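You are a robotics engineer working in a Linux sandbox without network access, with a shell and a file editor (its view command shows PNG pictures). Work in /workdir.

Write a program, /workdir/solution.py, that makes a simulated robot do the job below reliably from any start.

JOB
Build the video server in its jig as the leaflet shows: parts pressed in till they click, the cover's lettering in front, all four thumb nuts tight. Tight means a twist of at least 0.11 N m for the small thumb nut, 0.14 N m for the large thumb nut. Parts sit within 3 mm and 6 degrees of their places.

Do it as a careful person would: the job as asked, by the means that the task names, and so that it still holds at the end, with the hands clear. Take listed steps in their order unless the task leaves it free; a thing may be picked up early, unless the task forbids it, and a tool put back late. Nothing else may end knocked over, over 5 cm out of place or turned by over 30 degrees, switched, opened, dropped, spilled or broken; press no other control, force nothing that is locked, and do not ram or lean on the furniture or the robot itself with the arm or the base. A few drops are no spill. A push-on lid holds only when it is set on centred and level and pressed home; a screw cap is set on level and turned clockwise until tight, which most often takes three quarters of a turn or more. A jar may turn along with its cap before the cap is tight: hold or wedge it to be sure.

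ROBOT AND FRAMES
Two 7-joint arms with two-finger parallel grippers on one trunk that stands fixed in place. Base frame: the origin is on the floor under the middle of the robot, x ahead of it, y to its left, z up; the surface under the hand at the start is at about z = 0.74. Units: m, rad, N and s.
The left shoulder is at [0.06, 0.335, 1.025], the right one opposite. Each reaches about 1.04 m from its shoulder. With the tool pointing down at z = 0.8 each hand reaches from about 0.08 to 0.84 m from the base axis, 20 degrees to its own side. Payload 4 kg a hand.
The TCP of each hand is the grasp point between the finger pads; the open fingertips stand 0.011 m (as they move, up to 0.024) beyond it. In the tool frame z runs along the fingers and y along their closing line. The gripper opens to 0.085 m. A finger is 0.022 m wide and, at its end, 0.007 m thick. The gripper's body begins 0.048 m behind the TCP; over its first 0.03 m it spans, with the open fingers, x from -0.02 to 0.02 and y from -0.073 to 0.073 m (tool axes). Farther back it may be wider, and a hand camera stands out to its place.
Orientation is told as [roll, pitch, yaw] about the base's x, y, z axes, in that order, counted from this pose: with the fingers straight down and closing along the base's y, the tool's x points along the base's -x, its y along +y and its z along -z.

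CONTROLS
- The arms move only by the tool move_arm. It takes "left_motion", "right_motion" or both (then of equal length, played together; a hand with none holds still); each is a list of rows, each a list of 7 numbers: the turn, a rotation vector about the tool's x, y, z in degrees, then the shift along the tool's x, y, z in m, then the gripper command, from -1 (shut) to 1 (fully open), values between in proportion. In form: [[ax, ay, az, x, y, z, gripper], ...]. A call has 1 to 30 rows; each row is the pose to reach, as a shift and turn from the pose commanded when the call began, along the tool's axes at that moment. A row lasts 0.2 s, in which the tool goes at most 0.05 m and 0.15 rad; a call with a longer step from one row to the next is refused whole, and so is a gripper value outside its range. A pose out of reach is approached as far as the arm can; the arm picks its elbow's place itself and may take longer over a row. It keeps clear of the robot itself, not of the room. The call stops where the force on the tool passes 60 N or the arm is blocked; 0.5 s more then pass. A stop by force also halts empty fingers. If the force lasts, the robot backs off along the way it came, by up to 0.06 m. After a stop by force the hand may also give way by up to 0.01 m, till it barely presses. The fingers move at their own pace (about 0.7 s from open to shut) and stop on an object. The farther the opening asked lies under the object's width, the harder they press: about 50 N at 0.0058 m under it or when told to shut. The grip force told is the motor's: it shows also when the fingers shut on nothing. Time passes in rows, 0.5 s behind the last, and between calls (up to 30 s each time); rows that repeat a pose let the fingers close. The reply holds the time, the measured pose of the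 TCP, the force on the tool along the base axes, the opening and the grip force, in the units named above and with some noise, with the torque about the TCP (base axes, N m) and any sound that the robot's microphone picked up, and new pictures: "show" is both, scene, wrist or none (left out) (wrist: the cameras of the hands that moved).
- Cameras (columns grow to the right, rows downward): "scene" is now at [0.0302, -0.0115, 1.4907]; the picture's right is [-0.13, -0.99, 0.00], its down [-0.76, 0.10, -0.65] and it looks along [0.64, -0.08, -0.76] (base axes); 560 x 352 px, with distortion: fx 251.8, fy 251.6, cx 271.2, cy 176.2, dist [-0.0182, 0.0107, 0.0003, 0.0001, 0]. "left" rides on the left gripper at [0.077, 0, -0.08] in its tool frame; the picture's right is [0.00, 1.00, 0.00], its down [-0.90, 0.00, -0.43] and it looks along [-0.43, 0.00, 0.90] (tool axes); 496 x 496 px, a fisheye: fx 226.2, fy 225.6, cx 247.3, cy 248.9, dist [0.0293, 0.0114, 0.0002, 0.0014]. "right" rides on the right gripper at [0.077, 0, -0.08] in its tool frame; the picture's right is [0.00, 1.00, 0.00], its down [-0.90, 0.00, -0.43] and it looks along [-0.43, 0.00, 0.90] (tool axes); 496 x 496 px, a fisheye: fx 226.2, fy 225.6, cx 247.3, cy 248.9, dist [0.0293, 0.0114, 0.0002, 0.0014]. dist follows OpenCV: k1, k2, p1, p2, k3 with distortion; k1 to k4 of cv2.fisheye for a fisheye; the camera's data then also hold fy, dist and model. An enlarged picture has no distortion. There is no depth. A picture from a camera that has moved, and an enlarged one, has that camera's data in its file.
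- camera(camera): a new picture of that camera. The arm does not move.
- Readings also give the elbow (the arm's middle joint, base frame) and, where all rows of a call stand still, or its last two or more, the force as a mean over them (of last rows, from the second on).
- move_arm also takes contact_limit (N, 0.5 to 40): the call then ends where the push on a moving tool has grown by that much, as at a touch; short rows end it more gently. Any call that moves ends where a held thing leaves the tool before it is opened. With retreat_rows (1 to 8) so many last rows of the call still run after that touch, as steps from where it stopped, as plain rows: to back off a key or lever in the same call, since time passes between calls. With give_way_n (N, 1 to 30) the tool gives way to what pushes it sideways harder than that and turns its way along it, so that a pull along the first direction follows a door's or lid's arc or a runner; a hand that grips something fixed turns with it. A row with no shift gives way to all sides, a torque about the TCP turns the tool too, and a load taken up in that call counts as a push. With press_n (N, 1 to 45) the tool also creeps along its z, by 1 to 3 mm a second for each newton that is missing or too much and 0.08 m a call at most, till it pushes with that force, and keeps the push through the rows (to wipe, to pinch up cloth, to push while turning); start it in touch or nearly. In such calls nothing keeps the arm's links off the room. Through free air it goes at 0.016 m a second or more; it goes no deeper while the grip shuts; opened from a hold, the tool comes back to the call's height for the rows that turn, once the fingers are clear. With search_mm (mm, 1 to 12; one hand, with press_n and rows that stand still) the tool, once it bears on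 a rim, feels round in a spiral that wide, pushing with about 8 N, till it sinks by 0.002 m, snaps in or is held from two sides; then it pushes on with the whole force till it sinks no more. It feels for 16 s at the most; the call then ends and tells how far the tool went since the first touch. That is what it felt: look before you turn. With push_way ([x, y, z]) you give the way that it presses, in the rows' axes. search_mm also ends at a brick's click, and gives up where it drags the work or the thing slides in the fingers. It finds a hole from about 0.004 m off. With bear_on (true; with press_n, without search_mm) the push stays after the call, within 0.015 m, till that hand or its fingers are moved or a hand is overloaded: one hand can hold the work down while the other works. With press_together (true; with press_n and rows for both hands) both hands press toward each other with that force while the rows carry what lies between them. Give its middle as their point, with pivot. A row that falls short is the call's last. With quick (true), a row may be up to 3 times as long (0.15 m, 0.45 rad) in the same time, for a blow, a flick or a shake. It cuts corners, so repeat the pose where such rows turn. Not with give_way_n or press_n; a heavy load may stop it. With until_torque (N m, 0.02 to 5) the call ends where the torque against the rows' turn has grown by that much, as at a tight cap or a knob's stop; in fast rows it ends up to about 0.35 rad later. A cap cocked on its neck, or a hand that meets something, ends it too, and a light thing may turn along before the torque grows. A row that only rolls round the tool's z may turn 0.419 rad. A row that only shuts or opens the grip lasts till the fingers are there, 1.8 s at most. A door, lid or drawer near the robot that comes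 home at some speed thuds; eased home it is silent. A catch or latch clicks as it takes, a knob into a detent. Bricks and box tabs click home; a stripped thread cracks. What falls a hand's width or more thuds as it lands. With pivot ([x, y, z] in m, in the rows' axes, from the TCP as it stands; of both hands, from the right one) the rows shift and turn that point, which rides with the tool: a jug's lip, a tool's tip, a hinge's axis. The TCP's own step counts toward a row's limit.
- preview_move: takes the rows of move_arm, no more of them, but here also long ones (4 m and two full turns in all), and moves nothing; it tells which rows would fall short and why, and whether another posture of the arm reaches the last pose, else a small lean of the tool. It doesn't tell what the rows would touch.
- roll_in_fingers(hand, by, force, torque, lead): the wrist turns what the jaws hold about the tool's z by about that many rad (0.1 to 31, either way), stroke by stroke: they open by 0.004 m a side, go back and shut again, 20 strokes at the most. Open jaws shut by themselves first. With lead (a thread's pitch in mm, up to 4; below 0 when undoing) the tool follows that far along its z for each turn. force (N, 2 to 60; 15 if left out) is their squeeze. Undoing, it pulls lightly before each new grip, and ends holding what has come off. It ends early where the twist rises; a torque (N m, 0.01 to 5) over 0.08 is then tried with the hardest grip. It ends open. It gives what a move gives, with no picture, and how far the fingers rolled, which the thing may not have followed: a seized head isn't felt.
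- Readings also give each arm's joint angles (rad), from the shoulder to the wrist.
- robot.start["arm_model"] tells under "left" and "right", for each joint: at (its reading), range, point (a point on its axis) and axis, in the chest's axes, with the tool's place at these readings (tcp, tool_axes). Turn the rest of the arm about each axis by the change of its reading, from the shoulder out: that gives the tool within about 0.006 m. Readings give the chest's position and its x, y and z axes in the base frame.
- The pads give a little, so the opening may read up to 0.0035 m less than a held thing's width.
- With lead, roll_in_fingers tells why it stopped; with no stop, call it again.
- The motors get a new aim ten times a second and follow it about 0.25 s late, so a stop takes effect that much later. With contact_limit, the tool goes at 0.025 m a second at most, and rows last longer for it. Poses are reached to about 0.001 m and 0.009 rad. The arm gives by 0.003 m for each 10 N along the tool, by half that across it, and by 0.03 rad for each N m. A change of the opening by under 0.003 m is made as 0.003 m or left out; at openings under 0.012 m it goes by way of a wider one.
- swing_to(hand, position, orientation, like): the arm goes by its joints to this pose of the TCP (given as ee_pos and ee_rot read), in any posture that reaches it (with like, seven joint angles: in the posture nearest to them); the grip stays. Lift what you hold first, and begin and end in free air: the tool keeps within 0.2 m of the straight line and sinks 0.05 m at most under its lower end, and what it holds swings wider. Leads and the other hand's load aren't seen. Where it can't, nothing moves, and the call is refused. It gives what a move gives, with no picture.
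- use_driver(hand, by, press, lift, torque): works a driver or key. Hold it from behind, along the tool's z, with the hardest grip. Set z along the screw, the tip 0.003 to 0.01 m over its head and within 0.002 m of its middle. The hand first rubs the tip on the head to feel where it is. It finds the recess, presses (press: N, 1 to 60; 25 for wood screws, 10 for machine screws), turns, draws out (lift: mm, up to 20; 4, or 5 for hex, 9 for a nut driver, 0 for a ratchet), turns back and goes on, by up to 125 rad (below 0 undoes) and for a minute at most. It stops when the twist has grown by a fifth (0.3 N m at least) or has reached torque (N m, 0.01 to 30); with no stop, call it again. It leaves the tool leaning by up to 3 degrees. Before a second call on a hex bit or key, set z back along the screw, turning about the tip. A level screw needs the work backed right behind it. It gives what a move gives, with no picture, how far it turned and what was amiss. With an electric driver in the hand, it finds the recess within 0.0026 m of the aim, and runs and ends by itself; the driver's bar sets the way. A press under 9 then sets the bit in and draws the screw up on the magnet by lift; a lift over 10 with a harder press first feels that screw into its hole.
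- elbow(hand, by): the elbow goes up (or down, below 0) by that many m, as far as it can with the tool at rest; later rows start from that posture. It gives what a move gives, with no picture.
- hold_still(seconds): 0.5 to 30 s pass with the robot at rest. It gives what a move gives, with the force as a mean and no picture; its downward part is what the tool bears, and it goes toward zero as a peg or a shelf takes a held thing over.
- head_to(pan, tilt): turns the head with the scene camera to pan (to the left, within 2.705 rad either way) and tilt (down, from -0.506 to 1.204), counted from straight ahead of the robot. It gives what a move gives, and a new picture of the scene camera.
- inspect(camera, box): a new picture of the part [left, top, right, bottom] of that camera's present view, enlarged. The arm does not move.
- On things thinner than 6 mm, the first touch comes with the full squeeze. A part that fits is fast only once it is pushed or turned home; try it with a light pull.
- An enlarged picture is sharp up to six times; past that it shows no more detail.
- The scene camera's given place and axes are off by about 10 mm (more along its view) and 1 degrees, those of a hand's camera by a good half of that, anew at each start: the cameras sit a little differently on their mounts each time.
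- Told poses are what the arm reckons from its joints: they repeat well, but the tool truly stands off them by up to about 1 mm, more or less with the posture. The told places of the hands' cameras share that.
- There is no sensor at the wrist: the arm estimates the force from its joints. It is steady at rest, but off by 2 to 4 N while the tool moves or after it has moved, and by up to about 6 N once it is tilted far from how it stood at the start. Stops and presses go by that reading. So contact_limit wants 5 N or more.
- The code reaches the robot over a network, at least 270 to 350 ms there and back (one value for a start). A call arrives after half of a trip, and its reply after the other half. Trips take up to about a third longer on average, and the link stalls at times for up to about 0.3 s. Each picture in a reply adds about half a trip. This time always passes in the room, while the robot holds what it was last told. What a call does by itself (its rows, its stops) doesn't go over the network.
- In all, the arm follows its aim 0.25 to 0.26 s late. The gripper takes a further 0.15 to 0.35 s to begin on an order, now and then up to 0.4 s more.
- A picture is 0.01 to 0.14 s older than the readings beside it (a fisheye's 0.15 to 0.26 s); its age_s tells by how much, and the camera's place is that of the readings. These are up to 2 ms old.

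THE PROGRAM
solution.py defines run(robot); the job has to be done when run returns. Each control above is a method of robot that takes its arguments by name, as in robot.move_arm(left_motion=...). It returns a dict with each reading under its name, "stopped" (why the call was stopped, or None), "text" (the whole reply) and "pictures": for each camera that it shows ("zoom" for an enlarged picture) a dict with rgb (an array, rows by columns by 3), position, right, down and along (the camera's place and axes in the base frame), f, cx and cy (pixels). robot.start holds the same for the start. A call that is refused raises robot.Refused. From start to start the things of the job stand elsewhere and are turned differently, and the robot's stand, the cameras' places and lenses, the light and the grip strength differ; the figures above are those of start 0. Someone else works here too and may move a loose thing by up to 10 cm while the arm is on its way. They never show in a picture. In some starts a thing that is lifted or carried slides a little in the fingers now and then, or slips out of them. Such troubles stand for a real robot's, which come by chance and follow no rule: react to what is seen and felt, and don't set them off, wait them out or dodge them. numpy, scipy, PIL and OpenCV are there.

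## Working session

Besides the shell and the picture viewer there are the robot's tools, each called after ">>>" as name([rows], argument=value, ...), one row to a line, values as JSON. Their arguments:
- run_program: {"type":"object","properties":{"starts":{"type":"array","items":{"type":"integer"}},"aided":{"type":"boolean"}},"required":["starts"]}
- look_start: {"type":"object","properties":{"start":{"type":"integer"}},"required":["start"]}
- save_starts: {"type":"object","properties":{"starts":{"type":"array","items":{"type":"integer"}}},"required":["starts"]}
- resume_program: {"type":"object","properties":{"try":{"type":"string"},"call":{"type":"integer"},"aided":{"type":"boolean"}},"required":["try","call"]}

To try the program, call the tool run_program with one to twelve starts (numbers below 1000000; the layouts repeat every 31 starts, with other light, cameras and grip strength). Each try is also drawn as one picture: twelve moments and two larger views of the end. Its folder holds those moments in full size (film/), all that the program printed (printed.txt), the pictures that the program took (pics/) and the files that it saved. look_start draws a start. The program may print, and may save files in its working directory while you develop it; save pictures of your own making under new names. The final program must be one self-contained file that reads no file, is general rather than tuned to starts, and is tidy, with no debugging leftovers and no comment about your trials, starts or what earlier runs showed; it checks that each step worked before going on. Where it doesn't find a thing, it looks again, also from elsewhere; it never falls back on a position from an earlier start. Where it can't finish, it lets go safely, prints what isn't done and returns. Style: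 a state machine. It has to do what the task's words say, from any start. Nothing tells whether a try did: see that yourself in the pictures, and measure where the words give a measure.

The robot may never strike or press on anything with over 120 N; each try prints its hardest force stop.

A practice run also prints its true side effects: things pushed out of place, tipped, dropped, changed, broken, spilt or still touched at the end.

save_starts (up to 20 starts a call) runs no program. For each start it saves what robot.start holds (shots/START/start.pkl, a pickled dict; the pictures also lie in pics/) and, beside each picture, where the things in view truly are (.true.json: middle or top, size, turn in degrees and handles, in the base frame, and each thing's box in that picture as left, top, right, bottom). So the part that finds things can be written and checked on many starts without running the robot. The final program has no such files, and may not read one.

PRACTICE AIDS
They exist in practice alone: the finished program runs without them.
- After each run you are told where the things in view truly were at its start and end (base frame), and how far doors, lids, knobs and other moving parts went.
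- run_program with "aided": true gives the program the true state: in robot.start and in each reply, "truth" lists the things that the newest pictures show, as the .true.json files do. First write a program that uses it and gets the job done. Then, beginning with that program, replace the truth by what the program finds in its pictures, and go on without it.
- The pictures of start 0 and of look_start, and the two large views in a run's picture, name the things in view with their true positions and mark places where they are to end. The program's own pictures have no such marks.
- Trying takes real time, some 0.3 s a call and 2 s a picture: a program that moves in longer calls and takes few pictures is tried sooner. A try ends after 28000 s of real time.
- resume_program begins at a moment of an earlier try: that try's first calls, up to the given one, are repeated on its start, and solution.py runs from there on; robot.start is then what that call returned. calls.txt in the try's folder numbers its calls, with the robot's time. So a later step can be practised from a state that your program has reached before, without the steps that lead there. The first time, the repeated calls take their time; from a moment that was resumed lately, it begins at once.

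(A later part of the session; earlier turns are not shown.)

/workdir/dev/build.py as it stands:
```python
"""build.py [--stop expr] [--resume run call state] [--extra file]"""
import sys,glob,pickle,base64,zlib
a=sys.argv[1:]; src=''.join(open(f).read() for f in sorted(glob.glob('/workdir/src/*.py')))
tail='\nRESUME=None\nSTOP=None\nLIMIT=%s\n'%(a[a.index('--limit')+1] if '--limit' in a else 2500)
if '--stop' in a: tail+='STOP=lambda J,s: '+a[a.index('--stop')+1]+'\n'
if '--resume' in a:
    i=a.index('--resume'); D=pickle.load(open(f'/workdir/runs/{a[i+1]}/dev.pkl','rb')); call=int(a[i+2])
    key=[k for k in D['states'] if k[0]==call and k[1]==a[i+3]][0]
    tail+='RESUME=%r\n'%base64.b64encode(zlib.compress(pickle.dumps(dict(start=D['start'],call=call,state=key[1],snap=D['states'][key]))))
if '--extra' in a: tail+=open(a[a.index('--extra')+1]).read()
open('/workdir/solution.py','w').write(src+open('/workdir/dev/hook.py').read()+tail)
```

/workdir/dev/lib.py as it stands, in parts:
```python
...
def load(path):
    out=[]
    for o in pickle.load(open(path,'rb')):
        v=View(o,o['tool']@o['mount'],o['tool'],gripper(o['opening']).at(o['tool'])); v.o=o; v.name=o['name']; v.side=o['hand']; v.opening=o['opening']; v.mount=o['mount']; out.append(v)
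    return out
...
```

```bash
cd /workdir && export OMP_NUM_THREADS=1 OPENBLAS_NUM_THREADS=1 && cat dev/hook.py && cat dev/lr && python dev/build.py --resume 047_start99 616 plan --limit 3200 && wc -l solution.py; ls runs | tail -8
```

```text
# ======== development harness
import pickle, traceback, base64, zlib, time as _time
np.set_printoptions(precision=2, suppress=True, linewidth=250)
class Dev:
    job=None; log=None; calls=0; truth={}; views=[]; states={}; t=0
KINDS={k.name:k for ks in PLAINEST_FIRST for k in ks}
def L(*a):
    Dev.log.write(f'[{Dev.calls} {Dev.t:.0f}s] '+' '.join(str(x) for x in a)+'\n'); Dev.log.flush()
def mmdeg(o): return np.r_[o[:3]*1000,np.degrees(o[3:])]
def terr(part,T):
    c=apply(T,part.kind.middle); ts=[t for t in Dev.truth.get(part.kind.name,[])]
    if not ts: return ''
    t=min(ts,key=lambda t:np.linalg.norm(c-t['centre']))
    return f"err {(c-t['centre'])*1000} tilt {np.degrees(np.arccos(np.clip(T[2,2],-1,1))):.0f}/{t['tilt']}"
def note(what,*a):
    J=Dev.job
    if what=='recognise':
        part,found=a; L('#',what,part.kind.name,' '.join(f'{m:.2f}/{s:.2f}' for m,s,_ in found[:3]),terr(part,found[0][2]) if found else '')
    elif what=='plan':
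        part,m=a
        L('# plan',part.kind.name,*((m.hand.name,'tool',m.pick[:3,3]*1000,'z',m.pick[:3,2],'y',m.pick[:3,1],'w',round(m.width*1000,1),'aside' if m.target.aside else '',(inverse(J.kit)@m.target.pose)[:3,3]*1000,'tilts',[round(float(np.degrees(np.arccos(-(T@m.pick)[2,2].clip(-1,1))))) for T in (part.pose,m.target.pose)]) if m else ('NONE',)))
    elif what in('pregrasp','check'):
        part,share,T,v=a; L('#',what,part.kind.name,round(share,2),mmdeg(offset(T,part.pose)),terr(part,T))
    elif what=='in hand':
        part,share,T,exp=a; o=offset(T,exp); R=J.hand.pose[:3,:3]; L('# in hand',part.kind.name,round(share,2),mmdeg(np.r_[o[:3]@R,o[3:]@R]),terr(part,T))
    elif what=='server':
        L('# server',round(a[0],2),mmdeg(offset(a[1],J.kit)))
    elif what=='pressed':
        h=a[0]; L('# pressed',a[1],mmdeg(a[2]),'F',h.force,'w',h.opening)
    elif what in('down','searched','rolled'):
        L('#',what,a[0].kind.name,mmdeg(a[1]),'F',J.hand.force,'w',J.hand.opening)
    elif what=='closing':
        if Dev.truth:
            J.robot.camera(camera=J.hand.name)
            t=min(Dev.truth.get(J.part.kind.name,[dict(centre=np.zeros(3),yaw=0)]),key=lambda t:np.linalg.norm(t['centre']-J.part.centre()))
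            L('# closing',t['centre'],t['yaw'],J.hand.opening)
    elif what=='turned':
        if PEEK and Dev.calls%3==0: J.robot.camera(camera=J.hand.name)
        t=min(Dev.truth.get(J.part.kind.name,[dict(centre=np.zeros(3),yaw=0)]),key=lambda t:np.linalg.norm(t['centre']-J.part.centre()))
        if PEEK or np.abs(a[0]).max()>1.2: L('# turned',*a,t['centre'],t['yaw'])
    else:
        L('#',what,*[x.kind.name if isinstance(x,Part) else (np.r_[x[:3,3]*1000,np.degrees(turn_of(x))] if isinstance(x,np.ndarray) and x.shape==(4,4) else round(x,4) if isinstance(x,float) else x) for x in a])
class Spy:
    def __init__(self,robot): self._r=robot; self.start=robot.start; self.Refused=robot.Refused
    def __getattr__(self,name):
        f=getattr(self._r,name)
        def call(**k):
            r=f(**k); Dev.calls+=1; Dev.t=r.get('time_s',Dev.t)
            if Dev.t>LIMIT: raise SystemError('time limit')
            if r.get('truth'):
                by={}
                for t in r['truth']: by.setdefault(t['name'],[]).append(t)
                Dev.truth.update(by)
            opts={a:(np.round(b,2).tolist() if isinstance(b,list) else b) for a,b in k.items() if not a.endswith('_motion') and a not in('box','camera')}
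            extra={a:b for a,b in r.items() if a not in self.start and a not in('pictures','truth') and not any(w in a for w in ('mean force','joints allow','times; it','taken','stopped in row','head'))}
            if r.get('stopped') or extra or name=='roll_in_fingers': L('   ',name,opts,(r.get('stopped') or '').replace('the force on the tool changed by as much as was asked','CONTACT').split('; the commanded')[0],extra or '')
            return r
        return call
_look=Hand.look
def look(self,points,border=0.1):
    v=_look(self,points,border); J=Dev.job
    Dev.views.append(dict(call=Dev.calls,state=Dev.state,hand=self.name,jpg=cv2.imencode('.jpg',v.rgb,[cv2.IMWRITE_JPEG_QUALITY,96,cv2.IMWRITE_JPEG_SAMPLING_FACTOR,cv2.IMWRITE_JPEG_SAMPLING_FACTOR_444])[1],f=v.f,cx=v.centre[0],cy=v.centre[1],tool=v.tool,told=v.told,opening=self.opening,cast=self.cast,snap=snapshot(J),truth=dict(Dev.truth)))
    return v
Hand.look=look
_follow=Hand.follow
def follow(self,path,**k):
    ok=_follow(self,path,**k)
    if not ok and not self.reply['stopped']: L('    short',self.name,mmdeg(offset(self.pose,path[-1])),self.reading('joint angles'),'margin',round(float(self.kinematics.margin(np.array(path)).min()),2))
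    return ok
Hand.follow=follow
def snapshot(J):
    m=J.move
    return dict(job={k:v for k,v in J.__dict__.items() if k not in('robot','hands','hand','parts','grasps','part','move','trouble')},hand=J.hands.index(J.hand),part=J.parts.index(J.part) if J.part else None,
        parts=[{k:v for k,v in p.__dict__.items() if k in('pose','seated','fast','worked','setbacks','last_place','vain_presses','drops','failures_')} for p in J.parts],
        hands=[{k:v for k,v in h.__dict__.items() if k in('bias','cast','told_mount','mount','asked','posture')} for h in J.hands],loaded=[h.load is not None for h in J.hands],
        move=m and dict({k:v for k,v in m.__dict__.items() if k not in('hand','target')},hand=J.hands.index(m.hand),target=dict(m.target.__dict__)))
def restore(J,s):
    J.__dict__.update(s['job']); J.part=None if s['part'] is None else J.parts[s['part']]; J.hand=J.hands[s.get('hand',1)]
    for p,d in zip(J.parts,s['parts']): p.__dict__.update(d)
    if s['move']:
        J.move=Move.__new__(Move); J.move.__dict__.update(s['move']); J.move.hand=J.hands[s['move']['hand']]; J.move.target=Target(None,0); J.move.target.__dict__.update(s['move']['target'])
    for h,d,l in zip(J.hands,s['hands'],s['loaded']): h.__dict__.update(d); h.load=J.part.kind.solid.at(J.move.in_hand) if l and 'hand' in s else None
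def run(robot):
    Dev.log=open('log.txt','w'); spy=Spy(robot); t0=_time.process_time(); first=robot.start
    if RESUME:
        R=pickle.loads(zlib.decompress(base64.b64decode(RESUME))); spy.start=R['start']; Dev.calls=R['call']
    else: R=None
    for t in first.get('truth',[]): Dev.truth.setdefault(t['name'],[]).append(t)
    base={k:v for k,v in spy.start.items() if k not in('pictures','truth')}
    base['pictures']={k:dict(v,rgb=np.zeros((v['rgb'].shape[0],1),np.uint8)) for k,v in spy.start['pictures'].items()}
    J=Dev.job=Job(spy); state=J.set_up
    if R:
        restore(J,R['snap']); state=getattr(J,R['state']); r=robot.hold_still(seconds=0.5); Dev.calls+=1
        for h in J.hands: h.reply=r; h.aim=h.pose
    try:
        while state:
            Dev.state=state.__name__; Dev.states[Dev.calls,Dev.state]=pickle.loads(pickle.dumps(snapshot(J)))
            if STOP and STOP(J,Dev.state): break
            L('==',Dev.state,J.part.kind.name if J.part else '')
            try: state=state()
            except (Trouble,robot.Refused) as t:
                L('!! TROUBLE',t); state=J.after(t,state)
    except Exception:
        L(traceback.format_exc()); print(traceback.format_exc()[-600:])
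    print('seated',sum(p.seated for p in J.parts),'calls',Dev.calls,'pics',len(Dev.views),'cpu',round(_time.process_time()-t0))
    pickle.dump(dict(views=Dev.views,states=Dev.states,start=base),open('dev.pkl','wb'))
_send=Hand.send
def send(self,poses,*a,**k):
    _send(self,poses,*a,**k); o=mmdeg(offset(self.pose,poses[-1]))
    if TRACE or (np.linalg.norm(o[:3])>2.2 and not self.reply['stopped'] and 'press_n' not in k): L('    off',self.name,len(poses),o,'F',self.force,'w',self.opening,self.reading('grasp_force'))
Hand.send=send
TRACE=False; PEEK=False
#!/bin/bash
# lr run fromcall tocall [grep]
awk -v a=$2 -v b=$3 '/^\[/{c=substr($1,2)+0; if(c>=a&&c<=b)print}' /workdir/runs/$1/log.txt | grep -v '# cost\|== \|# find' | grep -E "${4:-.}" | cut -c1-${W:-190} | head -${N:-40}
2238 solution.py
047_start110
047_start111
047_start93
047_start95
047_start99
048_start99
049_start124
050_start110
```

>>> resume_program(try="047_start99", call=616, aided=true)

```text
start 99: the program ran to its end; ended at 2646 s after 362 calls; force stops 0; side effects: none; picture: runs/051_start99/film.png
truly, at the start (base frame, m): main board middle [0.73, -0.04, 0.766], turned -90.0 degrees; server cover middle [0.74, 0.165, 0.804], turned -90.0 degrees; small thumb nut middle [0.575, 0.094, 0.753], turned 48.0 degrees; small thumb nut middle [0.58, 0.13, 0.753], turned -90.0 degrees; heat sink middle [0.703, -0.137, 0.76], turned -5.0 degrees; memory module middle [0.635, 0.11, 0.763], turned -90.0 degrees; network card middle [0.602, 0.276, 0.753], turned 29.0 degrees; power block middle [0.569, 0.178, 0.758], turned 127.0 degrees; cooling fan middle [0.548, -0.352, 0.753], turned 41.0 degrees; disk cage middle [0.743, -0.266, 0.763], turned -71.0 degrees; small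 disk middle [0.735, -0.33, 0.783], turned -90.0 degrees; small disk middle [0.735, -0.39, 0.783], turned -90.0 degrees; large thumb nut middle [0.6, -0.225, 0.754], turned -90.0 degrees; large thumb nut middle [0.6, -0.275, 0.754], turned -90.0 degrees; server chassis middle [0.58, -0.07, 0.797], turned -90.0 degrees; server kit board middle [0.655, -0.07, 0.749], turned -90.0 degrees
truly, at the end (base frame, m): main board middle [0.579, -0.036, 0.766], turned -90.0 degrees; server cover middle [0.579, -0.071, 0.808], turned -90.0 degrees; small thumb nut middle [0.548, 0.0, 0.765], turned 32.0 degrees; small thumb nut middle [0.612, -0.076, 0.765], turned -108.0 degrees; heat sink middle [0.575, -0.036, 0.774], turned -91.0 degrees; memory module middle [0.537, -0.05, 0.775], turned 90.0 degrees; network card middle [0.571, -0.079, 0.78], turned 89.0 degrees; power block middle [0.587, 0.005, 0.773], turned 90.0 degrees; cooling fan middle [0.575, -0.036, 0.787], turned 0.0 degrees; disk cage middle [0.58, -0.132, 0.767], turned -90.0 degrees; small disk middle [0.58, -0.117, 0.791], turned -90.0 degrees; small disk middle [0.58, -0.147, 0.791], turned -90.0 degrees; large thumb nut middle [0.58, 0.03, 0.843], turned -116.0 degrees; large thumb nut middle [0.58, -0.17, 0.843], turned -119.0 degrees
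Trouble: something lies where the small disk was to be set down
Trouble: something lies where the small disk was to be set down
The server is built.
seated 14 calls 978 pics 68 cpu 115
```

```bash
cd /workdir && N=70 W=170 dev/lr 051_start99 616 980 'plan|TROUBLE|recognise|pregrasp|down|check|gripped'
```

```text
[617 0s] # plan small disk NONE
[617 0s] # plan server cover left tool [  0.     1.34 118.17] z [ 0.   -0.13 -0.99] y [-1. -0.  0.] w 14.0 aside [-239.99  250.01   -7.58] tilts [8, 8]
[620 1667s] # pregrasp server cover 0.74 [ 0.15 -0.35 -0.05 -0.04 -0.08  0.1 ] err [-1.3   0.15 -1.22] tilt 0/0
[622 1672s] # gripped server cover 0.0137 0.014 43.7
[630 1685s] # down server cover [-0.1  -0.42 -1.59  0.02  0.02  0.06] F [-1.3 -0.9 -2.3] w 0.0137
[638 1699s] # recognise server cover 1.08/0.65 1.08/0.65 1.08/0.65 err [-1.   -0.32 -1.08] tilt 1/0
[644 1717s] # recognise small disk 1.09/0.75 1.07/0.76 0.47/0.29 err [-1.41 -0.82 -0.7 ] tilt 81/82
[644 1717s] # plan small disk left tool [-1.76 16.34 35.  ] z [ 0.61 -0.79  0.  ] y [0. 0. 1.] w 70.0 aside [ 87.41 169.53  50.18] tilts [41, 52]
[647 1728s] # pregrasp small disk 0.72 [ 0.46 -0.17 -0.41 -0.22  0.09 -0.12] err [-1.01 -0.95 -0.97] tilt 81/82
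[649 1733s] # gripped small disk 0.0699 0.07 43.1
[656 1749s] # down small disk [ 0.01 -0.35 10.14  0.28 -0.02  0.01] F [ 1.8  0.5 -1.2] w 0.0699
[656 1749s] !! TROUBLE something lies where the small disk was to be set down
[663 1765s] # down small disk [ 0.32 -0.1  -0.5  -0.06  0.01  0.22] F [-1.6 -0.5  0.4] w 0.0699
[692 1816s] # recognise server cover  
[699 1829s] # recognise server cover 1.19/0.75 0.90/0.41 0.26/0.15 err [-1.26 -0.52 -1.41] tilt 1/0
[705 1843s] # recognise server cover 1.10/0.67 1.10/0.66 1.09/0.65 err [-1.17 -0.77 -1.48] tilt 1/0
[705 1843s] # recognise large thumb nut 1.17/0.86 1.17/0.86 0.98/0.60 err [-1.21 -0.3  -0.  ] tilt 0/0
[705 1843s] # recognise large thumb nut 1.16/0.86 1.15/0.86 1.02/0.67 err [-0.96 -0.52 -0.94] tilt 0/0
[711 1868s] # recognise small disk 1.10/0.76 0.90/0.60 0.43/0.30 err [-1.18 -1.17 -0.63] tilt 81/82
[711 1868s] # plan small disk left tool [ 1.89 14.93 35.  ] z [ 0.5  -0.87  0.  ] y [-0. -0. -1.] w 70.0 aside [ 87.41 169.53  50.18] tilts [33, 60]
[715 1883s] # pregrasp small disk 0.77 [ 0.41 -0.27  0.15  0.39 -0.23 -0.01] err [-0.79 -1.47 -0.75] tilt 82/82
[717 1889s] # gripped small disk 0.0699 0.07 42.9
[726 1908s] # down small disk [ 0.72  0.28  9.46  0.2  -0.14  0.05] F [ 0.6  1.  -1.3] w 0.0699
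[726 1908s] !! TROUBLE something lies where the small disk was to be set down
[733 1928s] # down small disk [ 0.26 -0.24 -0.05  0.22 -0.12  0.32] F [0.1 0.7 0.9] w 0.0699
[760 1967s] # recognise server cover  
[767 1979s] # recognise server cover 1.19/0.75 0.91/0.42 0.27/0.16 err [-1.13 -0.56 -1.42] tilt 1/0
[773 1992s] # recognise server cover 1.11/0.67 1.10/0.66 1.10/0.66 err [-1.39 -0.61 -1.46] tilt 1/0
[773 1992s] # recognise large thumb nut 1.16/0.84 1.16/0.84 0.98/0.57 err [-1.08 -0.22  0.16] tilt 0/0
[773 1992s] # recognise large thumb nut 1.16/0.85 1.15/0.85 1.01/0.67 err [-0.65 -0.37 -0.92] tilt 0/0
[779 2019s] # recognise small disk 1.11/0.76 1.07/0.76 0.51/0.35 err [-1.18 -1.27 -0.64] tilt 82/82
[779 2019s] # plan small disk right tool [ 1.89 14.93 35.  ] z [ 0.5  -0.87  0.  ] y [-0. -0. -1.] w 70.0 aside [104.98 249.86  50.26] tilts [34, 60]
[783 2035s] # pregrasp small disk 0.79 [ 1.17  0.08  0.09  0.09  0.09 -0.06] err [-0.04 -1.19 -0.59] tilt 82/82
[785 2041s] # gripped small disk 0.0699 0.07 43.3
[794 2057s] # down small disk [ 0.68 -0.2   6.26  0.43  0.01 -0.28] F [ 0.9 -2.  -0.2] w 0.0699
[803 2076s] # recognise small disk 0.96/0.73 0.47/0.39 -0.00/0.18 err [-1.83 -0.37 -0.5 ] tilt 78/80
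[803 2076s] # plan small disk right tool [ 1.76 16.34 35.  ] z [-0.61 -0.79  0.  ] y [0. 0. 1.] w 70.0 aside [ 70.   234.97  50.27] tilts [38, 52]
[808 2097s] # pregrasp small disk 0.8 [ 0.31  0.79  0.15  0.37 -0.5   0.08] err [-1.57  0.33 -0.64] tilt 79/80
[810 2103s] # gripped small disk 0.0699 0.07 43.2
[817 2117s] # down small disk [0.19 0.43 0.19 0.03 0.07 0.2 ] F [ 0.1 -1.4  0.3] w 0.0699
[826 2137s] # recognise small disk 0.96/0.76 0.96/0.76 0.66/0.53 err [-1.34 -0.61 -0.22] tilt 90/90
[826 2137s] # plan small disk right tool [ 5.15  0.   90.95] z [-0.5   0.   -0.87] y [ 0. -1. -0.] w 15.0  [ -0.  -48.    7.7] tilts [60, 30]
[830 2152s] # pregrasp small disk 0.8 [ 0.22  0.84  0.07  0.01  0.04 -0.05] err [-1.15  0.23 -0.16] tilt 90/90
[832 2159s] # gripped small disk 0.0148 0.015 43.7
[840 2177s] # down small disk [ 0.69  0.49  1.6  -0.14  0.09 -0.01] F [-0.7 -0.4  0.4] w 0.0148
[847 2187s] # check small disk 0.86 [-0.3   0.74  0.69 -0.09  0.28  0.13] err [-0.63 -0.42  0.1 ] tilt 0/0
[854 2203s] # recognise server cover 1.10/0.67 1.10/0.66 1.09/0.66 err [-1.31 -0.71 -1.4 ] tilt 1/0
[854 2203s] # plan server cover right tool [  0.    -1.34 118.17] z [ 0.    0.13 -0.99] y [1. 0. 0.] w 14.0  [ 0.  -0.   3.3] tilts [7, 7]
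[858 2218s] # pregrasp server cover 0.82 [ 1.19  0.31 -0.15 -0.09  0.   -0.05] err [-0.11 -0.31 -1.55] tilt 1/0
[860 2223s] # gripped server cover 0.0137 0.014 44.1
[867 2242s] # down server cover [ 0.05  0.75 -0.73 -0.37  0.13 -0.01] F [ 1.5  0.8 -3. ] w 0.0137
[871 2246s] # check server cover 0.78 [ 0.11 -0.69 -1.23 -0.61 -0.16 -0.04] err [-0.63 -0.28 -2.1 ] tilt 1/0
[877 2258s] # recognise large thumb nut 1.08/0.84 1.08/0.84 0.77/0.55 err [-0.58 -0.78 -0.01] tilt 0/0
[877 2258s] # plan large thumb nut right tool [-0.   -0.   26.38] z [ 0.  0. -1.] y [-1.  0.  0.] w 18.6  [-0.01 99.99 94.  ] tilts [0, 0]
[883 2279s] # pregrasp large thumb nut 0.81 [-0.11  0.22  0.03  0.01 -0.    0.  ] err [-0.69 -0.56  0.02] tilt 0/0
[885 2284s] # gripped large thumb nut 0.0185 0.0186 43.9
[891 2295s] # down large thumb nut [ 0.12  0.21  0.18 -0.02  0.   -0.2 ] F [1.4 1.6 0.8] w 0.0185
[895 2300s] # check large thumb nut 0.8 [ 0.08 -0.06  0.27  0.2  -0.1  -0.  ] err [-0.18 -0.73 -0.31] tilt 0/0
[925 2455s] # check large thumb nut 0.73 [-0.44  0.55  0.32 -0.13  0.06  0.  ] err [-0.61 -0.16 -0.26] tilt 0/0
[931 2468s] # recognise large thumb nut 0.98/0.78 0.98/0.78 0.66/0.48 err [-0.71 -0.29  0.22] tilt 0/0
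[931 2468s] # plan large thumb nut right tool [-0.   -0.   26.38] z [ 0.  0. -1.] y [-0.87  0.5   0.  ] w 18.6  [  -0.01 -100.01   94.  ] tilts [0, 0]
[935 2480s] # pregrasp large thumb nut 0.78 [-0.02 -0.59  0.02  0.02 -0.03 -0.  ] err [-0.73 -0.89  0.24] tilt 0/0
[937 2485s] # gripped large thumb nut 0.0192 0.0186 44.0
[945 2498s] # down large thumb nut [ 0.06  0.53  0.1  -0.   -0.24 -0.14] F [-0.6 -2.   0.9] w 0.0185
[949 2502s] # check large thumb nut 0.83 [ 0.22 -0.    0.44  0.09  0.11  0.  ] err [-1.13 -0.88  0.19] tilt 0/0
[977 2641s] # check large thumb nut 0.72 [-0.63  0.45 -1.14 -0.4  -0.25  0.01] err [-0.8  -0.39 -1.4 ] tilt 0/0
```

View /workdir/runs/051_start99/film.png

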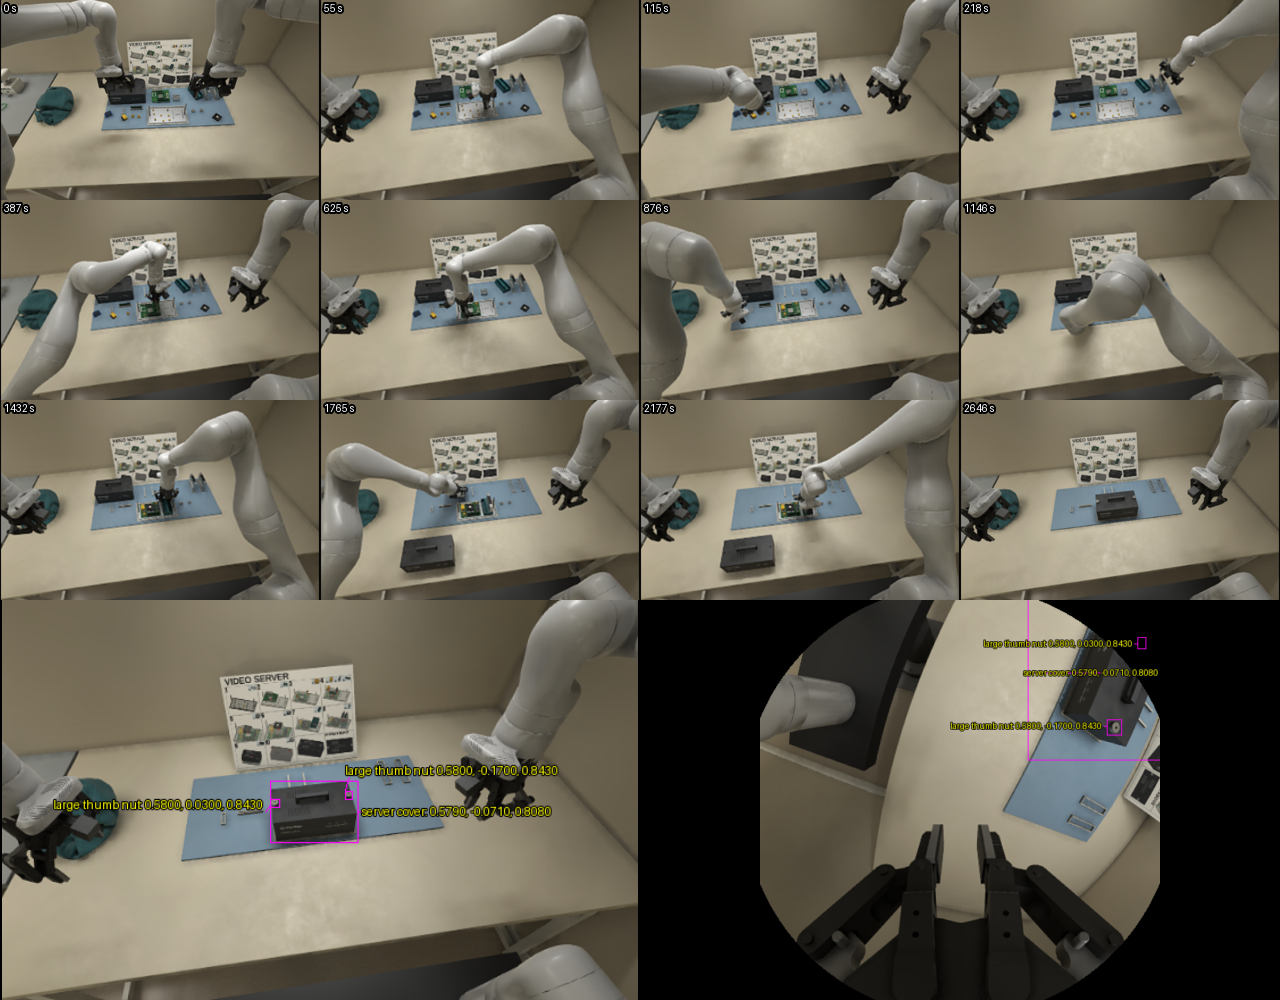

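```bash
cd /workdir && export OMP_NUM_THREADS=1 OPENBLAS_NUM_THREADS=1 && cat src/d_parts.py | sed -n 1,163p; cat > dev/p.py <<'E'
import pickle,cv2,numpy as np
D=pickle.load(open('/workdir/runs/051_start99/dev.pkl','rb'))
vs=[v for v in D['views'] if v['call'] in range(640,665) or v['call'] in range(720,728) or v['call'] in range(790,804)]
print([(v['call'],v['state']) for v in vs])
ims=[cv2.resize(cv2.imdecode(v['jpg'],1)[...,::-1],(400,400)) for v in vs[:9]]
while len(ims)%3: ims.append(np.zeros_like(ims[0]))
cv2.imwrite('/workdir/v/m051.png',np.vstack([np.hstack(ims[i:i+3]) for i in range(0,len(ims),3)]))
E
python dev/p.py
```

```text
# ---------------------------------------------------------------- the kit and the gripper

def spot(x, y, z):
    return pose(np.array([x, y, z]) * MM)


def both(make):
    return make(1) + make(-1)


class Kind:
    """A kind of part, modelled as it stands in the server, with the origin under its middle.

    turns: in how many ways round it fits. grips: boxes with the axis along which the jaws may close on them.
    rests: the part's own directions that may point up when it lies loose.
    holder: for a part too thin to stand upright by itself, the place on the kit board where it can.
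    """

    def __init__(self, name, solid, turns=1, grips=(), rests=((0, 0, 1),), holder=None):
        self.name, self.solid, self.turns, self.grips, self.holder = name, solid, turns, grips, holder
        self.rests = np.array(rests, float)
        corners = solid.corners()
        self.middle = (corners.min(0) + corners.max(0)) / 2
        self.size = np.ptp(corners, axis=0)
        self.radius = np.linalg.norm(self.size) / 2

    def alike(self, T):
        """The poses that count the same as T."""
        return [T @ spin(2 * math.pi * k / self.turns) for k in range(self.turns)]

    def habit(self, T):
        """How much likelier than others this way to lie is: the first of the rests is the usual one."""
        return 0.12 * (abs(T[2, :3] @ self.rests[0]) if self.rests[0, 2] == 0 else max(T[2, 2], 0)) ** 4

    def apart(self, A, B):
        """Distance and angle between two poses of the part."""
        return min((gap(T @ pose(self.middle), B @ pose(self.middle)) for T in self.alike(A)), key=lambda g: g[1])


def grip(axis, *measures):
    return axis, box('plain', *measures)


ON_X, ON_Y, UPRIGHT, UPSIDE_DOWN = (1, 0, 0), (0, 1, 0), (0, 0, 1), (0, 0, -1)
STUDS = ((-32, 70), (32, -6))
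POSTS = ((0, 100), (0, -100))
STANDOFFS = ((-42, 25), (-38, -10), (-8, -8), (-4, 35), (8, 76), (38, 80)) + STUDS
CHIPS = ((-44, 48, 6, 8), (-18, 48, 6, 6), (-32, 0, 4, 14), (-8, -31, 14, 6), (26, -24, 8, 8), (26, -6, 6, 10),
         (26, 12, 6, 12), (44, -52, 6, 6))
CORNERS = ((16, 16), (16, -16), (-16, 16), (-16, -16))

CHASSIS = Kind('chassis', join(
    [box('plain', 0, 0, 120, 220, 0, 3.3), frame('steel', 0, 0, 108.6, 208.4, 2.4, 3, 9),
     frame('cream', 0, 0, 123, 223, 4.35, 0, 2.8), box('plain', 0, -35, 60, 2, 3, 9), box('plain', 0, -91, 60, 2, 3, 9)]
    + [rod('brass', x, y, 9.5, 3, 10) for x, y in STANDOFFS] + [rod('steel', x, y, 5, 10, 21) for x, y in STUDS]
    + [rod('steel', x, y, 7.25, 3, 86.2) + rod('steel', x, y, 5, 86.2, 96.6) for x, y in POSTS]))

BOARD = Kind('main board', join(
    [box('green', 0, 0, 100, 114, 0, 1.6), frame('black', -42, -14, 3.4, 68.7, 2.5, 1.6, 8.1),
     frame('cream', -8, -43, 36.7, 6.6, 2.5, 1.6, 8.2), frame('white', 8, 41, 29, 17, 2.5, 1.6, 6.5),
     frame('black', -4, 0, 41, 41, 2.5, 1.6, 8), box('steel', -4, 0, 27.7, 27.7, 1.6, 3.5),
     box('steel', 42, 18, 15.6, 63.7, 1.6, 15.7)]
    + [rod('brass', x, y - 35, 10, 1.6, 1.65) + rod('hole', x, y - 35, 5.5, 1.6, 1.7) for x, y in STUDS]
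    + [box('black', *chip, 1.6, 2.4) for chip in CHIPS]),
    grips=[grip(axis, 42, 18, 16, 64, 1.6, 15.6) for axis in (0, 1)]
    + [grip(axis, -4, 0, 46, 46, 1.6, 8) for axis in (0, 1)])


def thumb_nut(name, paint, width, height):
    """The width is that across the flats of the knurl, on which the jaws bear along a narrow strip."""
    top = height - 0.6
    solid = join([rod(paint, 0, 0, width + 0.95, 2.4, top), rod(paint, 0, 0, width - 0.55, top, height),
                  rod(paint, 0, 0, width - 3, 0, 2.4), rod('hole', 0, 0, 5, -0.05, height + 0.05)])
    return Kind(name, solid, turns=12, grips=[grip(1, 0, 0, 2, width, 3, top), grip(2, 0, 0, 8, 8, 0, height)],
                rests=[UPRIGHT, UPSIDE_DOWN, ON_X])


SMALL_NUT, LARGE_NUT = thumb_nut('small thumb nut', 'brass', 15, 11), thumb_nut('large thumb nut', 'steel', 18.6, 12)

POWER = Kind('power block', join([box('yellow', 0, 0, 32, 20, 6, 26), box('black', 0, 0, 28, 16, 0, 6),
                                  both(lambda s: box('black', 9 * s, 0, 1.2, 20.1, 6, 26.05))]),
             turns=2, grips=[grip(axis, 0, 0, 32, 20, 6, 26) for axis in (0, 1)],
             rests=[ON_Y, UPRIGHT, ON_X, UPSIDE_DOWN])

CARD = Kind('network card', join([box('blue', 0, 0, 44, 1.7, 8, 40), box('black', 0, 0, 36, 5.8, 0, 8),
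                                  box('black', 0, 0, 33.8, 10, 20.1, 36.9)]
                                 + [box('black', x, 0, 6, 3.8, 11, 16) for x in (-12, 0, 12)]),
            turns=2, grips=[grip(1, 0, 0, 34, 10, 20, 37), grip(0, 0, 0, 44, 1.7, 8, 40)], rests=[ON_Y, UPRIGHT])

MEMORY = Kind('memory module', join([box('green', 0, 0, 1.2, 68, 0, 30)]
                                    + [box('black', 0, y, 3.1, 12, 9, 26.5) for y in (-24, -8, 8, 24)]),
              turns=2, grips=[grip(0, 0, 0, 3, 60, 9, 27), grip(1, 0, 0, 1.2, 68, 0, 30)],
              rests=[UPRIGHT, ON_X], holder=spot(55, 180, 0))

SINK = Kind('heat sink', join([box('steel', 0, 0, 40, 40, 0, 20)]
                              + [box('hole', 0, y, 40.1, 1.6, 3.4, 20.05) for y in np.linspace(-17.6, 17.6, 12)]
                              + [rod('steel', x, y, 3.4, 20, 25) for x, y in CORNERS]),
            turns=2, grips=[grip(axis, 0, 0, 40, 40, 0, 20) for axis in (0, 1)],
            rests=[UPRIGHT, ON_X, ON_Y, UPSIDE_DOWN])

FAN = Kind('cooling fan', join([box('black', 0, 0, 40, 40, 0, 10), rod('hole', 0, 0, 35, 10, 10.05),
                                rod('cream', 0, 0, 12, 10, 10.1)]
                               + [rod('hole', x, y, 4.5, -0.05, 10.05) for x, y in CORNERS]),
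           turns=4, grips=[grip(1, 0, 0, 40, 40, 0, 10)], rests=[UPRIGHT, UPSIDE_DOWN, ON_X])

CAGE = Kind('disk cage', join([box('teal', 0, 0, 107, 51.7, 0, 4), box('teal', 0, 0, 107, 14.2, 4, 30),
                               both(lambda s: box('teal', 0, 24.35 * s, 107, 3, 4, 30)),
                               both(lambda s: box('teal', 51.9 * s, 0, 3.2, 51.7, 4, 30))]),
            turns=2, grips=[grip(axis, 0, 0, 107, 52, 0, 30) for axis in (1, 2)],
            rests=[UPRIGHT, ON_Y, ON_X, UPSIDE_DOWN])

DISK = Kind('small disk', join([box('steel', 0, 0, 100, 15, 0, 70), box('black', 0, 0, 60, 15.1, 66, 70.1),
                                box('label', 0, 0, 76, 15.1, 49, 60.5), box('white', 0, 0, 76, 15.1, 14, 49)]),
            turns=2, grips=[grip(1, 0, 0, 100, 15, 0, 70), grip(2, 0, 0, 100, 15, 0, 70)],
            rests=[UPRIGHT, ON_Y, ON_X])

COVER = Kind('server cover', join(
    [box('black', 0, 0, 120, 220, 0, 86), box('black', 0, 0, 14.5, 82, 103, 112.5),
     both(lambda s: box('black', 0, 33 * s, 10, 8, 86, 103) + rod('hole', 0, 100 * s, 6.6, 86, 86.05))]
    + [box('hole', x, y, 26, 2.2, 86, 86.05) for x in (-31, 31) for y in range(11, 66, 6)]),
    grips=[grip(0, 0, 0, 14, 80, 103, 113)])

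MAT = box('mat', 75, 0, 310, 740, -8, 0)
TABLE = box('table', 75, 0, 1200, 2000, -50, -8)
LEAFLET = box('print', 0, 0, 10, 520, 0, 335).at(spot(245, 0, -10) @ spin(0.62, ON_Y))
HOLDERS = join([frame('cream', 55, 180, 4.4, 71.2, 2.4, 0, 10), frame('cream', 43.5, 260, 37.3, 6.6, 3, 0, 7)]
               + [frame('cream', 155, y, 103.4, 18.6, 2.4, 0, 7) for y in (-260, -320)]
               + [box('cream', 150, y, 80, 6, 0, 10) for y in (5, 55)])
MEMORY_HOLDER = box('cream', 0, 0, 9.2, 76, 0, 10)
FIXTURES = join([TABLE, MAT, LEAFLET, HOLDERS])


def link(start, end, thickness, width):
    """A bar of the gripper's linkage, between two points (y, z) of the tool's frame."""
    (y0, z0), (y1, z1) = start, end
    length = math.hypot(y1 - y0, z1 - z0)
    bar = box('hand', 0, 0, width, thickness, -0.4 * thickness, length + 0.4 * thickness)
    return bar.at(spot(0, y0, z0) @ spin(math.atan2(y0 - y1, z1 - z0), ON_X))


def tip_depth(opening):
    """How far the fingertips stand beyond the TCP."""
    return 11 * MM + 0.93 * (math.sqrt(57.15 ** 2 - (opening / MM / 2 - 4.7) ** 2) - 42.86) * MM


GRIPPER_BODY = join([box('hand', 0, 0, 40, 50, -62, -48), box('hand', 0, 0, 42, 84, -90, -62),
                     rod('hand', 0, 0, 78, -125, -88), box('hand', -43, 0, 26, 40, -125, -78),
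                     box('hand', 85, 0, 40, 44, -125, -88), box('hand', 62, 0, 50, 92, -180, -122),
                     rod('hand', 0, 0, 96, -340, -125)])


@functools.lru_cache(maxsize=256)
def gripper(opening):
    """The hand in the tool's frame."""
    side, tip = opening / MM / 2, tip_depth(opening) / MM
    pivot, joint = (side + 8.5, tip - 43), (side + 25.5, tip - 49.5)
    crank = np.interp(side, [0, 22, 42.5], [57, 63, 63.5]), np.interp(side, [0, 22, 42.5], [-63, -74, -86])
    finger = join([box('hand', 0, side + 3.5, 22, 7, tip - 37.5, tip),
                   box('hand', 0, side + 10, 14, 7, tip - 45, tip - 6.5), link(pivot, joint, 13, 27),
                   link((13.2, -77), pivot, 12.5, 37), link(joint, crank, 13, 27), link((31, -83), crank, 14, 12)])
    return join([finger, finger.at(spin(math.pi)), GRIPPER_BODY])
[(641, 'locate'), (644, 'locate'), (647, 'grip'), (653, 'align'), (661, 'align'), (722, 'align'), (800, 'locate'), (803, 'locate')]
```

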